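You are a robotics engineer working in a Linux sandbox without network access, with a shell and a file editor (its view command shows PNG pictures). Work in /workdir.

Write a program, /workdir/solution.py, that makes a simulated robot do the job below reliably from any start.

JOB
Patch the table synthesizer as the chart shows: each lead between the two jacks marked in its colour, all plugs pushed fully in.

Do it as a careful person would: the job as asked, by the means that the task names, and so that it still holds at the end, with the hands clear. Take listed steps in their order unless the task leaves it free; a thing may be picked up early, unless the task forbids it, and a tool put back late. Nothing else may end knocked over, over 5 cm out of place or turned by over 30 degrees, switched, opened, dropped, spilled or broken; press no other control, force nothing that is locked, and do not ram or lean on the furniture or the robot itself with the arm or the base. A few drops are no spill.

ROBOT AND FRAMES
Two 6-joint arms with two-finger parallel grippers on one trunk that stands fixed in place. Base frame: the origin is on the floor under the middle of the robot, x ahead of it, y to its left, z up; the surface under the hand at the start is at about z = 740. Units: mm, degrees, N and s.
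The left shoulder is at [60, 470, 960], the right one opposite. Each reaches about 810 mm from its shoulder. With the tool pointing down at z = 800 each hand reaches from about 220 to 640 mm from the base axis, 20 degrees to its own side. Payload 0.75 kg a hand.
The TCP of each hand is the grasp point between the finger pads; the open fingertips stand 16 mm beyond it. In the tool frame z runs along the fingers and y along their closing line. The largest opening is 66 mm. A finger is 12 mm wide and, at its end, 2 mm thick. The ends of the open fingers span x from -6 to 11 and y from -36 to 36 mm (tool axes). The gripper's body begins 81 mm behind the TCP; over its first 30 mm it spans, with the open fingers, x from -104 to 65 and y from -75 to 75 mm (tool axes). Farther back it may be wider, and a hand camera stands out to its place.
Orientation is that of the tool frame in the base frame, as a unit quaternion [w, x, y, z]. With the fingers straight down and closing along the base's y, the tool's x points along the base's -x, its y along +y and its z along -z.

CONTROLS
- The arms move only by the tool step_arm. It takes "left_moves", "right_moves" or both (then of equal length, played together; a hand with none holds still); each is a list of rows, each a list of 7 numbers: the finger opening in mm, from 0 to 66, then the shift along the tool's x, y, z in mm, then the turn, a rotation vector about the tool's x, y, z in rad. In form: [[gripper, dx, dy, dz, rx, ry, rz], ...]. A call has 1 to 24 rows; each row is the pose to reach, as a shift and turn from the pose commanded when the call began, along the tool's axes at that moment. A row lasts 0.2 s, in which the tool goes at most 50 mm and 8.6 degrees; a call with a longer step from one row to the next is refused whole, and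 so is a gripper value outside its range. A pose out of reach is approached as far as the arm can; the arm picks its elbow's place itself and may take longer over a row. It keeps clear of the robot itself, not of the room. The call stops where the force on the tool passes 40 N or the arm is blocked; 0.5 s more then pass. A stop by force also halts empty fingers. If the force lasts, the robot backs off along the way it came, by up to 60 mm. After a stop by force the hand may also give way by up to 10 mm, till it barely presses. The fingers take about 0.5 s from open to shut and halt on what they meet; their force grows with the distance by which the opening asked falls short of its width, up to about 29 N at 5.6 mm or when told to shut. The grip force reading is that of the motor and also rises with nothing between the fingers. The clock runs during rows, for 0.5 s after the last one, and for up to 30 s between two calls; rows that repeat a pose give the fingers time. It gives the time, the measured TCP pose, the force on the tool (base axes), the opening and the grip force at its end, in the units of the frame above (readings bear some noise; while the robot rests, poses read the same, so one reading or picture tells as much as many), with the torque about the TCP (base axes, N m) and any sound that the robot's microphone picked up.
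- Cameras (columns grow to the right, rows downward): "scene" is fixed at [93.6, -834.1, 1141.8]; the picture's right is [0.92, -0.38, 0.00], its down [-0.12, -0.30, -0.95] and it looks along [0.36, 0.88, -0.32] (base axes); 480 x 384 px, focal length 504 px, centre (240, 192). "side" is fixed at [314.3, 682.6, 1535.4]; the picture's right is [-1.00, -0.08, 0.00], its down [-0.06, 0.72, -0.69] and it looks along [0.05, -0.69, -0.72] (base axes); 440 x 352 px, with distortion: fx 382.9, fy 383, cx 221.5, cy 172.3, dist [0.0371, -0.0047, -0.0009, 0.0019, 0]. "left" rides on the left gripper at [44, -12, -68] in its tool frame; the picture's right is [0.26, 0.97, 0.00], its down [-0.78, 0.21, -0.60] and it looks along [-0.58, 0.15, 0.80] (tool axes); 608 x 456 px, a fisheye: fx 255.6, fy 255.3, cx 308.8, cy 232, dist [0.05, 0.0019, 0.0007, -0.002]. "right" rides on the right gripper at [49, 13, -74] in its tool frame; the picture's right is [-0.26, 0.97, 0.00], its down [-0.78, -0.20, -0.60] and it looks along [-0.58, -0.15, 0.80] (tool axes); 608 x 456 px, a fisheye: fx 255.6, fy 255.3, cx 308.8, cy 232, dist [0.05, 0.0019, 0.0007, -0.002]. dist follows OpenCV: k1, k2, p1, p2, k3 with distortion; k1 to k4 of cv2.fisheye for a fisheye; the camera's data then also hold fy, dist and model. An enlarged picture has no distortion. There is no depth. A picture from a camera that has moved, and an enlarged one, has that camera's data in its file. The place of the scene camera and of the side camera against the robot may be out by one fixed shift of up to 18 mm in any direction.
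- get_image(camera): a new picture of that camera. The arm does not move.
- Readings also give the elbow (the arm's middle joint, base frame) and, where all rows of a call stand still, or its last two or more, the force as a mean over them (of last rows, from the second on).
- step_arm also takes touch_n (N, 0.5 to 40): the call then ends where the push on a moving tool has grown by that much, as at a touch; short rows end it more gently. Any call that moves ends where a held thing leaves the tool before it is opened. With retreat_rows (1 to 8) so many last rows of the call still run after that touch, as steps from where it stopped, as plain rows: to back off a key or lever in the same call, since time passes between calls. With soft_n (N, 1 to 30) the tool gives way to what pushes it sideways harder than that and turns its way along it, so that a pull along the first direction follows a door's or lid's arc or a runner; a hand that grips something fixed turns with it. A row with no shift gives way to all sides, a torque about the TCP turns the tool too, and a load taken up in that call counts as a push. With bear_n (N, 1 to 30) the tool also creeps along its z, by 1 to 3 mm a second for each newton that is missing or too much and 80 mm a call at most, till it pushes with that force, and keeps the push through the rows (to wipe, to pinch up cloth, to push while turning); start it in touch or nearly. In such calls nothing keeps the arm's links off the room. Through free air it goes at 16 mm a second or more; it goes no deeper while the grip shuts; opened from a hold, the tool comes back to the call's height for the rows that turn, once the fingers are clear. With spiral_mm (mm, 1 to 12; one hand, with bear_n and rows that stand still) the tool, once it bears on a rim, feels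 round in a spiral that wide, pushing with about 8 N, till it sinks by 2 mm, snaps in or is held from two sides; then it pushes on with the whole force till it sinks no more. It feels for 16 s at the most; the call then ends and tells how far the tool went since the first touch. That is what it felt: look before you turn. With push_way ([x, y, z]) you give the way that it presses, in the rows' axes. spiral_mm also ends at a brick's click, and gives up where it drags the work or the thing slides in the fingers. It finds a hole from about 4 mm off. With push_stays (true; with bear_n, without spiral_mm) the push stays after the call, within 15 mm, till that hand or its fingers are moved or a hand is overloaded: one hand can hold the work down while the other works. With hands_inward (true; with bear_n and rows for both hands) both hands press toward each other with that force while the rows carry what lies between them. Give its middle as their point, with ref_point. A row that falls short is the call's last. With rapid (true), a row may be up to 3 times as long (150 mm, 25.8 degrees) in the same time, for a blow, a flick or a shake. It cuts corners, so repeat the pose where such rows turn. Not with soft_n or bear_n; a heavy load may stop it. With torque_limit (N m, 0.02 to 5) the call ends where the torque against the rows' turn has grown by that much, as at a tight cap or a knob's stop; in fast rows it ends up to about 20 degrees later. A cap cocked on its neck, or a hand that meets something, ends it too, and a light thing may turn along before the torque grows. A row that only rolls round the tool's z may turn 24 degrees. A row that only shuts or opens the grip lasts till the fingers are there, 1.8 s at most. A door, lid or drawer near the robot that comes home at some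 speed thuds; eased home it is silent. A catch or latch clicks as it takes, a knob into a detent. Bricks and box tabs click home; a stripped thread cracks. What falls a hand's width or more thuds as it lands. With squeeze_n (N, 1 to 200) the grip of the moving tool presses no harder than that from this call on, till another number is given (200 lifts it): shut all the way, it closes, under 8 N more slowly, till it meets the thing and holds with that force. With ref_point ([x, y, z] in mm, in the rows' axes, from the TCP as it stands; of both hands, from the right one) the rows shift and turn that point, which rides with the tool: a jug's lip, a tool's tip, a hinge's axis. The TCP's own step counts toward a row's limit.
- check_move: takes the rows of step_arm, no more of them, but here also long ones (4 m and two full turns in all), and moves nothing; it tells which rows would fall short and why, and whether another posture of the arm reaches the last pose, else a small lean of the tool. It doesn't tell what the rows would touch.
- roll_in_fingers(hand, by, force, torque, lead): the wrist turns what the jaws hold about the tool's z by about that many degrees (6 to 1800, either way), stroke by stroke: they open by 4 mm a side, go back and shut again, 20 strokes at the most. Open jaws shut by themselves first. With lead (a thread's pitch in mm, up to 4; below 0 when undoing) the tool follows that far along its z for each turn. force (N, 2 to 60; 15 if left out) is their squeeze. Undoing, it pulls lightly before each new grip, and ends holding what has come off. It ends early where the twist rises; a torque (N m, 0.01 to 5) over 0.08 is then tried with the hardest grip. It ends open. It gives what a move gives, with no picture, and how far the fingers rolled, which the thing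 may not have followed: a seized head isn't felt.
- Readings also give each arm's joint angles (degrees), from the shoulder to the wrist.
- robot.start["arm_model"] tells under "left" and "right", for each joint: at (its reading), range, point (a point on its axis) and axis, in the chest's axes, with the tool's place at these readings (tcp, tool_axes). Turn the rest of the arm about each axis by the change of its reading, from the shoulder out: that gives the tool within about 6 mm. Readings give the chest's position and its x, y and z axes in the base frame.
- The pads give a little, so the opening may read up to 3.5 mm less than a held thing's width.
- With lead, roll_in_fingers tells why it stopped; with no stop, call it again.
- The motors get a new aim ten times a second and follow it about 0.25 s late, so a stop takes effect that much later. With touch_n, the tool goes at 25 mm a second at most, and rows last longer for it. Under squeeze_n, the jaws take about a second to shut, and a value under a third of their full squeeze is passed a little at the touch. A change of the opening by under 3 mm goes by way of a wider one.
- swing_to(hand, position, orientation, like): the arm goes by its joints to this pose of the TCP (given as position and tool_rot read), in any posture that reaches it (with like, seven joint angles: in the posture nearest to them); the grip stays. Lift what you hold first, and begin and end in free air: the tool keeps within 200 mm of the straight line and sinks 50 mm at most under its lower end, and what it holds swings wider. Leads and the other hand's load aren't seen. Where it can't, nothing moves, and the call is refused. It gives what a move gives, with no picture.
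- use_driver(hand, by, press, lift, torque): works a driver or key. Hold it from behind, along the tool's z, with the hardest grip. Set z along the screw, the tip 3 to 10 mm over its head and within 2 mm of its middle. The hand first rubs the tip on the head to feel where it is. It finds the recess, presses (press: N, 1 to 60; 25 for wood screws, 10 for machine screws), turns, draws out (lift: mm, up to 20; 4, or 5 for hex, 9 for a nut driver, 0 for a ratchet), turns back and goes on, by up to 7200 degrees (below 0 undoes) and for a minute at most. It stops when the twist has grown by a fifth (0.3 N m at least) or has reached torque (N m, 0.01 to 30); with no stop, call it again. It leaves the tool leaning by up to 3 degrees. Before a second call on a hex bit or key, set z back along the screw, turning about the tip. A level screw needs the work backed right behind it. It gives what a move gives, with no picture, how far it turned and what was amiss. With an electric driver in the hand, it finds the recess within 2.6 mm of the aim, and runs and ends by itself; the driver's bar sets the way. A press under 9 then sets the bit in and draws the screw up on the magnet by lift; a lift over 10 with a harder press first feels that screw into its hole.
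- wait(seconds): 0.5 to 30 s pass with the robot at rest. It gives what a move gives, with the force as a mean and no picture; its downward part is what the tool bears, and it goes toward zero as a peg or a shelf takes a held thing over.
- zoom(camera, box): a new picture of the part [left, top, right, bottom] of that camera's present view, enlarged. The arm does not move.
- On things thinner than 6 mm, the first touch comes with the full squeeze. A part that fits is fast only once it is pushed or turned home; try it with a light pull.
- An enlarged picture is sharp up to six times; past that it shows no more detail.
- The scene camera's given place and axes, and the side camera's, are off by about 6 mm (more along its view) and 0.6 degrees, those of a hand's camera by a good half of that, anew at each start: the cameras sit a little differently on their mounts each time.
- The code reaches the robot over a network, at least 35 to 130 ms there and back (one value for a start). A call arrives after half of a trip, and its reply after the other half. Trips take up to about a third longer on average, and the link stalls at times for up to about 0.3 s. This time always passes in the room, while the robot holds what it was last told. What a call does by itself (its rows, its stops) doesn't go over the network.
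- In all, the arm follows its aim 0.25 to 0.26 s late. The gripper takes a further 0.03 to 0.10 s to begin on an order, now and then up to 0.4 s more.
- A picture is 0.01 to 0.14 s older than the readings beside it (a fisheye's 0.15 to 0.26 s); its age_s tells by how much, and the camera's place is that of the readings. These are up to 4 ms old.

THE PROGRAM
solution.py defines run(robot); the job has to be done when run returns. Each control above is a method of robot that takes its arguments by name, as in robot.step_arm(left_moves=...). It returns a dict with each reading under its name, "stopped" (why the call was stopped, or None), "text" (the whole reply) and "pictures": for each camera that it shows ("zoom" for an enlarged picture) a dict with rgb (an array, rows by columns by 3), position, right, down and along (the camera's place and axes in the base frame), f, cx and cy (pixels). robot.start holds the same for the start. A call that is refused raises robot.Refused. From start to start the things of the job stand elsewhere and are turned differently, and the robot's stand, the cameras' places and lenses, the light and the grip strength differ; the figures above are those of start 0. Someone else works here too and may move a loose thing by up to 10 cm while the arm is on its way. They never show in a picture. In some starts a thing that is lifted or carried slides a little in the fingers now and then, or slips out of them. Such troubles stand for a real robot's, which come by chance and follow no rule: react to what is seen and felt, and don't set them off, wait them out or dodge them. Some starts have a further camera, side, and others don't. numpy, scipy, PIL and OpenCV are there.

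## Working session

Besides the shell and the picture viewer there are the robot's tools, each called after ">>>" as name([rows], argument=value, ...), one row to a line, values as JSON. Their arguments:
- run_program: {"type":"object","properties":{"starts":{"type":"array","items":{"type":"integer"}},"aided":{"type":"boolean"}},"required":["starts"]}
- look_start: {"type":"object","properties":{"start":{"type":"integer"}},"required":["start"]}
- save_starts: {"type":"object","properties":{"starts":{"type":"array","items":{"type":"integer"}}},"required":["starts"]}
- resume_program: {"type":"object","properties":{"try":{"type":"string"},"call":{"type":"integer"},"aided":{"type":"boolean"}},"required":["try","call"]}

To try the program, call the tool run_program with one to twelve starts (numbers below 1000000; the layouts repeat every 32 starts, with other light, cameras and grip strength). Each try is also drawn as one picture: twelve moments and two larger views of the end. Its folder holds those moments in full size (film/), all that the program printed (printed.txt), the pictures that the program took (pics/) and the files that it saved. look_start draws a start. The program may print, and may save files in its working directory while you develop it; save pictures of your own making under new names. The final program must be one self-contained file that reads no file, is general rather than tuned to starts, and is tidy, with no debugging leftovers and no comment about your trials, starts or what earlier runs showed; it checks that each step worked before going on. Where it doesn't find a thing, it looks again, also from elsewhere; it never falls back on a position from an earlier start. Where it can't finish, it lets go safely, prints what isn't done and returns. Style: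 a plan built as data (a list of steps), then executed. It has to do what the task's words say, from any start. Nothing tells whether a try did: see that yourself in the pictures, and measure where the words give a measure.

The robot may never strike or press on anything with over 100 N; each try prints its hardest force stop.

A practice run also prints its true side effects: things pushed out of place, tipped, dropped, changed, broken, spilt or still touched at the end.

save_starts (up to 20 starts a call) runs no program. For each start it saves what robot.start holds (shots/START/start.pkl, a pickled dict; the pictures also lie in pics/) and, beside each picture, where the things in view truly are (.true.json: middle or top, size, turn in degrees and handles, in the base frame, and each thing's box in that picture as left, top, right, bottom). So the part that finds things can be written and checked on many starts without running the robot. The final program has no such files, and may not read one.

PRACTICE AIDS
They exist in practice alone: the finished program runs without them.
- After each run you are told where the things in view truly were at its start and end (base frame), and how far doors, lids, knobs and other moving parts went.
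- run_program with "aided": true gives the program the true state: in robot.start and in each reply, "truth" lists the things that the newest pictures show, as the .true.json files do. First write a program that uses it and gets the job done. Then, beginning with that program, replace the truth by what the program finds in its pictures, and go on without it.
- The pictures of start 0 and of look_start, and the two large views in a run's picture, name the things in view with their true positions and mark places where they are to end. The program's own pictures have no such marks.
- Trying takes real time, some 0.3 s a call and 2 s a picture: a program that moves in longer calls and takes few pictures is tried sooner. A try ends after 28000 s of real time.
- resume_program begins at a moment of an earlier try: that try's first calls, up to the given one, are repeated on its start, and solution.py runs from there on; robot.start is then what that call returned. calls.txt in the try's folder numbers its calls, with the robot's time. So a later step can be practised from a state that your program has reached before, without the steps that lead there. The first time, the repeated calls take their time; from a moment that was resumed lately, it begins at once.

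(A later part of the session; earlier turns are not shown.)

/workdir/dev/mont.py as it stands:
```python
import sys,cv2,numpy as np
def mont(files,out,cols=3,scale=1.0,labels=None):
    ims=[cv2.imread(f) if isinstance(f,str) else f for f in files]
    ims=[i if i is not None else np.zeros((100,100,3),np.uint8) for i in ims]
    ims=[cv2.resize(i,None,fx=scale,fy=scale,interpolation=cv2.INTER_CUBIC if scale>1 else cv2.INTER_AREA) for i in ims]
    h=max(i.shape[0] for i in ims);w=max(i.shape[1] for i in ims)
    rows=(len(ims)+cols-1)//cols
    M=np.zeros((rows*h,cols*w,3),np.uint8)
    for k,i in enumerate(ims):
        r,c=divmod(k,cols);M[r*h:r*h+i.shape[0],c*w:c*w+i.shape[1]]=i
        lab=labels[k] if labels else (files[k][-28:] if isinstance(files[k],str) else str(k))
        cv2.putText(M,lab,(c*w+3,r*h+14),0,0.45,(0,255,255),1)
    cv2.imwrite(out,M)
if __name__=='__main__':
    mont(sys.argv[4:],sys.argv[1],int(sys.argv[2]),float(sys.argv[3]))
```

View /workdir/view/z0.png

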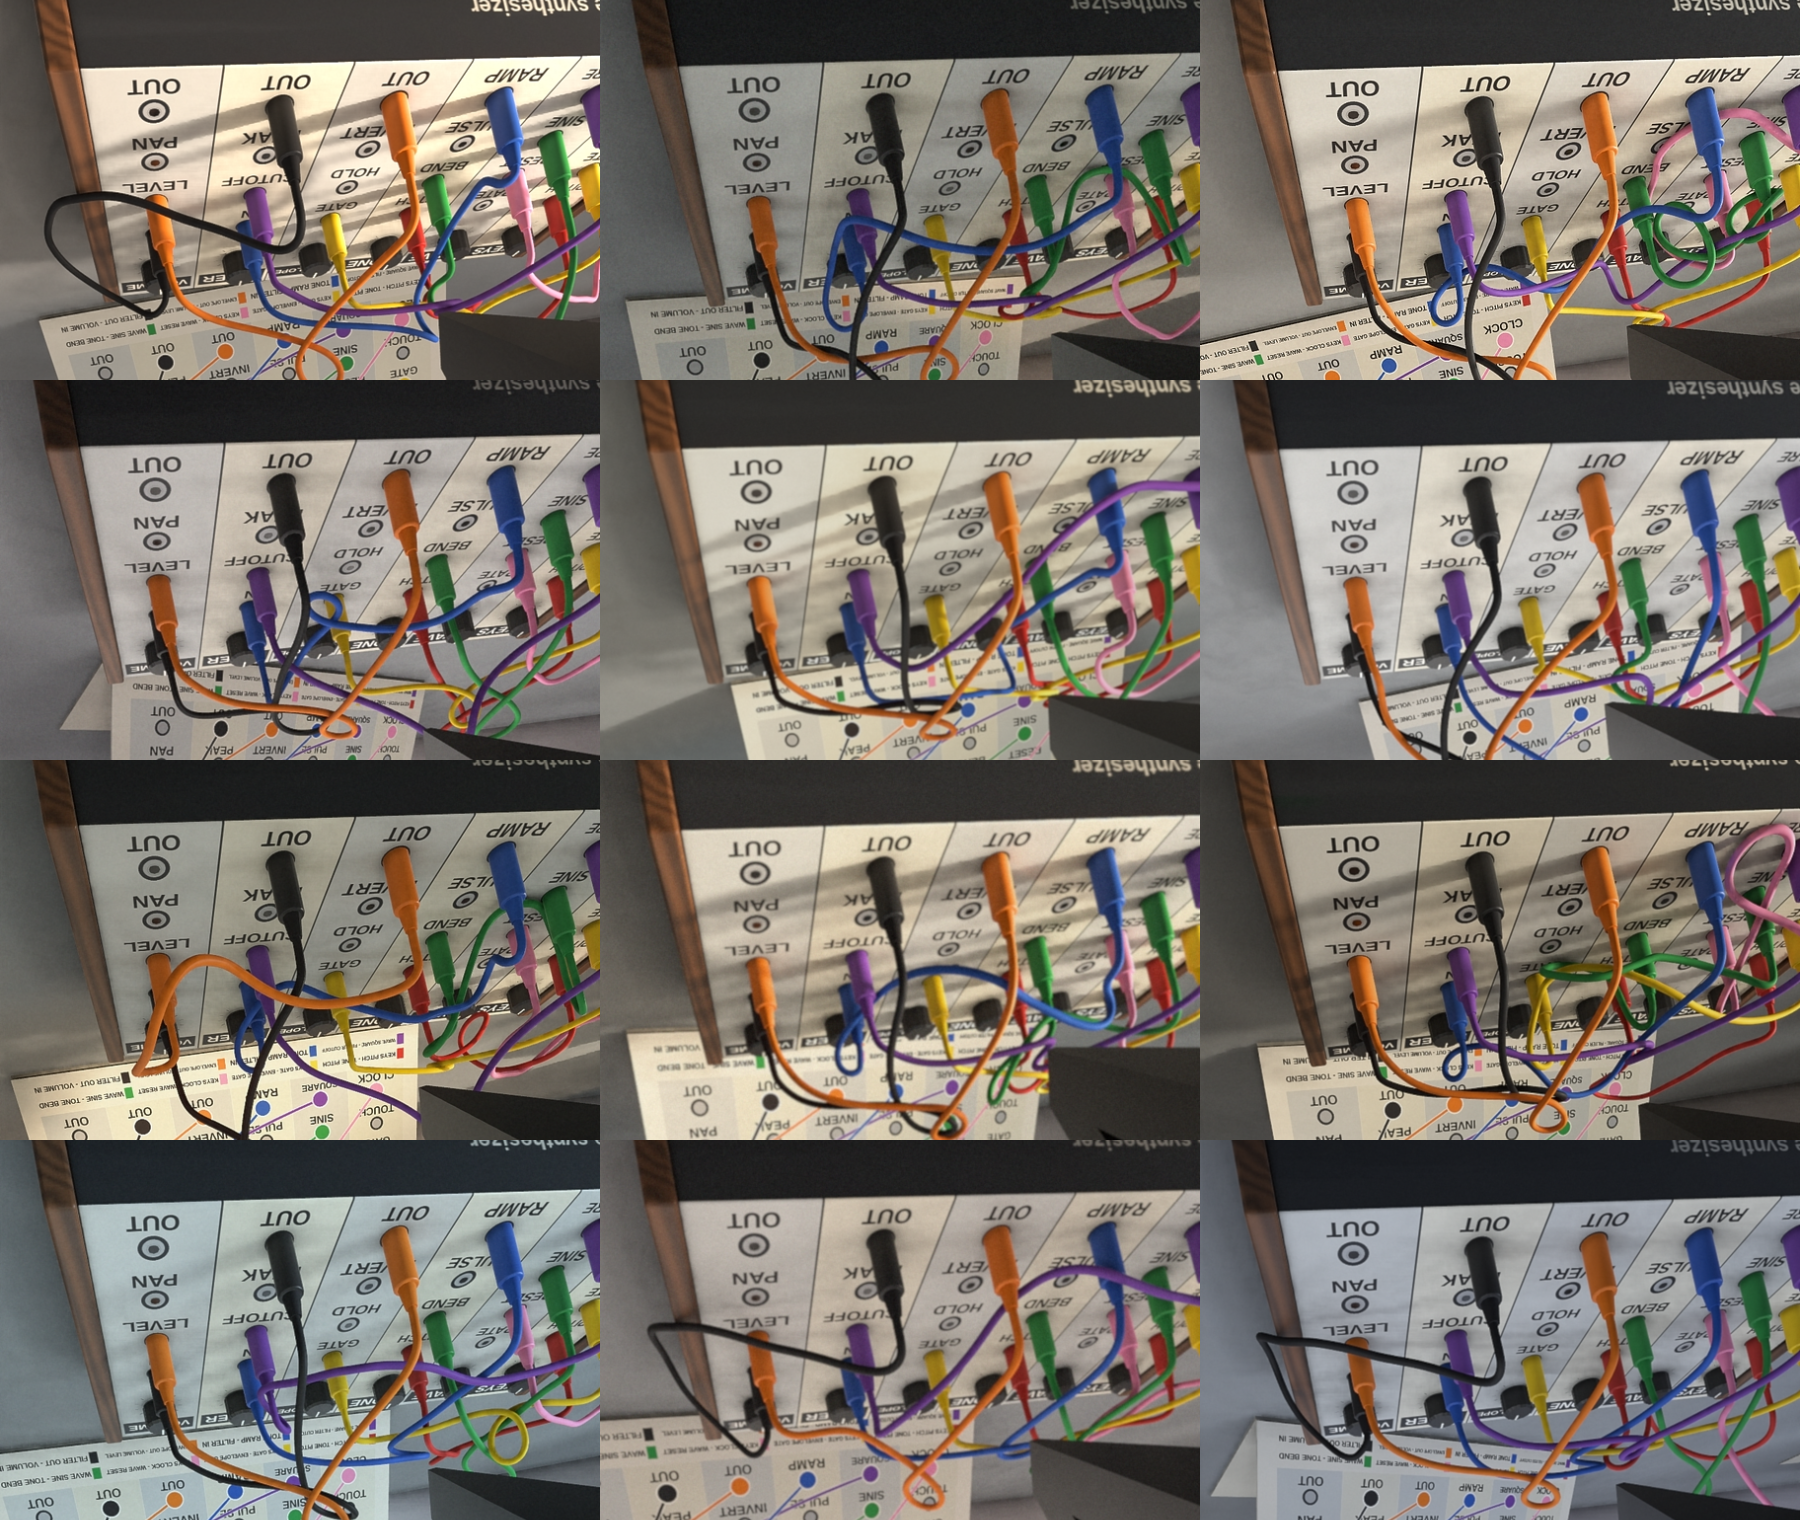

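View /workdir/view/z2.png

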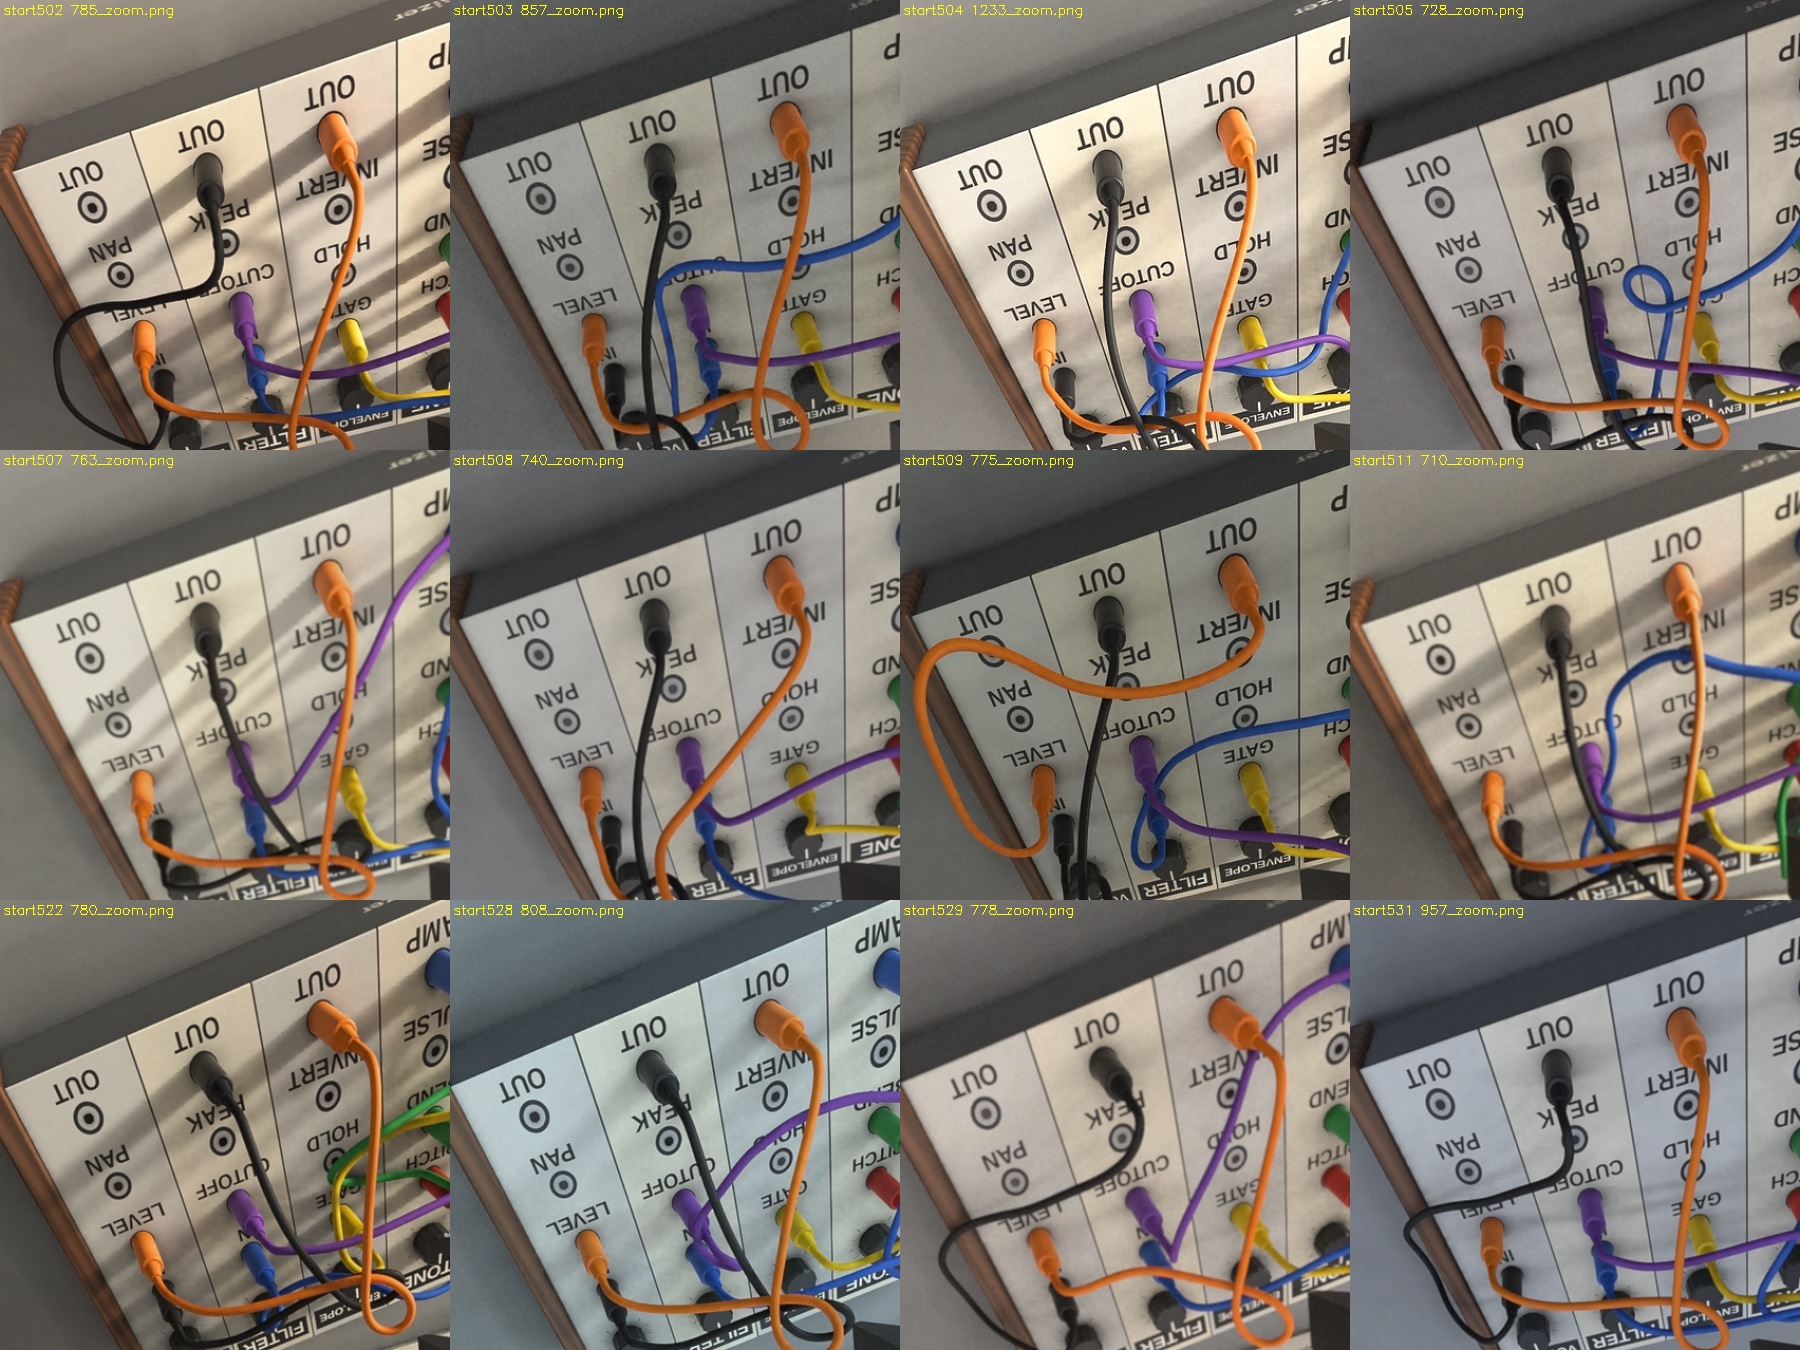

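```bash
cd /workdir/dev; python3 - <<'E'
import cv2,glob
from mont import mont
L=[364,367,399,429,462,491,539,540,550,559,563,564,643,669,696]
ims=[]
for n in L:
    im=cv2.imread(glob.glob(f'/workdir/runs/042_start504/pics/{n:03d}_*.png')[0])
    if im.shape[1]==608: im=im[:,76:532]
    ims.append(cv2.resize(im,(380,380),interpolation=cv2.INTER_AREA))
mont(ims,'/workdir/view/a.png',5,1.0,[str(n) for n in L])
E
```

```text
(no output)
```

View /workdir/view/a.png

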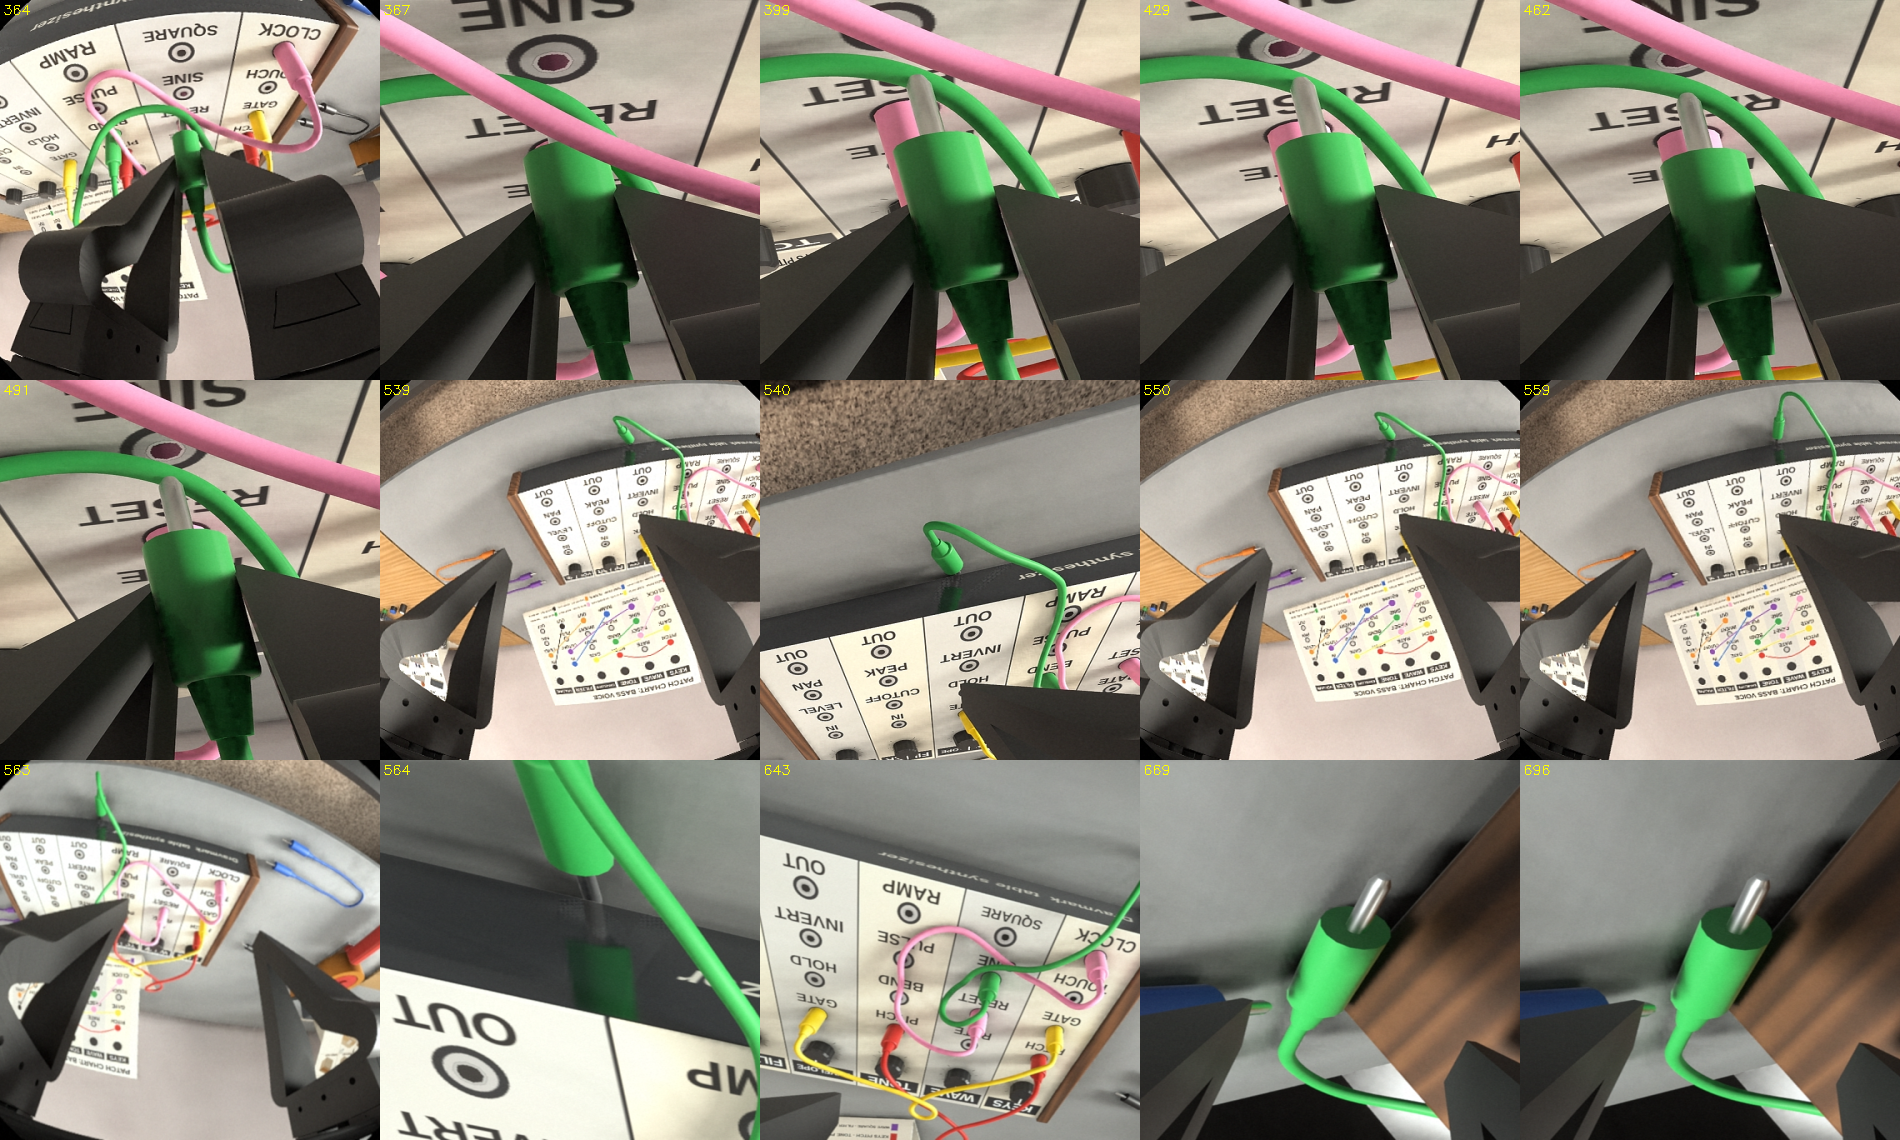

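```bash
cd /workdir; cmp solution.py runs/042_start531/solution.py && echo identical; grep -n "^import\|^from\|print(" solution.py; grep -nic "open(\|truth\|pickle\|imwrite\|debug" solution.py; tail -qn1 runs/04[012]_*/printed.txt | sort | uniq -c
```

```text
identical
8:import contextlib
9:import copy
10:import itertools
12:import cv2
13:import numpy as np
14:from scipy.optimize import linear_sum_assignment
15:from scipy.spatial.transform import Rotation
1814:                print(step.__name__, *arguments, "-", setback)
1829:    print("Not patched: " + ", ".join(job.undone()) if job.undone() else "All leads are patched.")
0
     36 All leads are patched.
```

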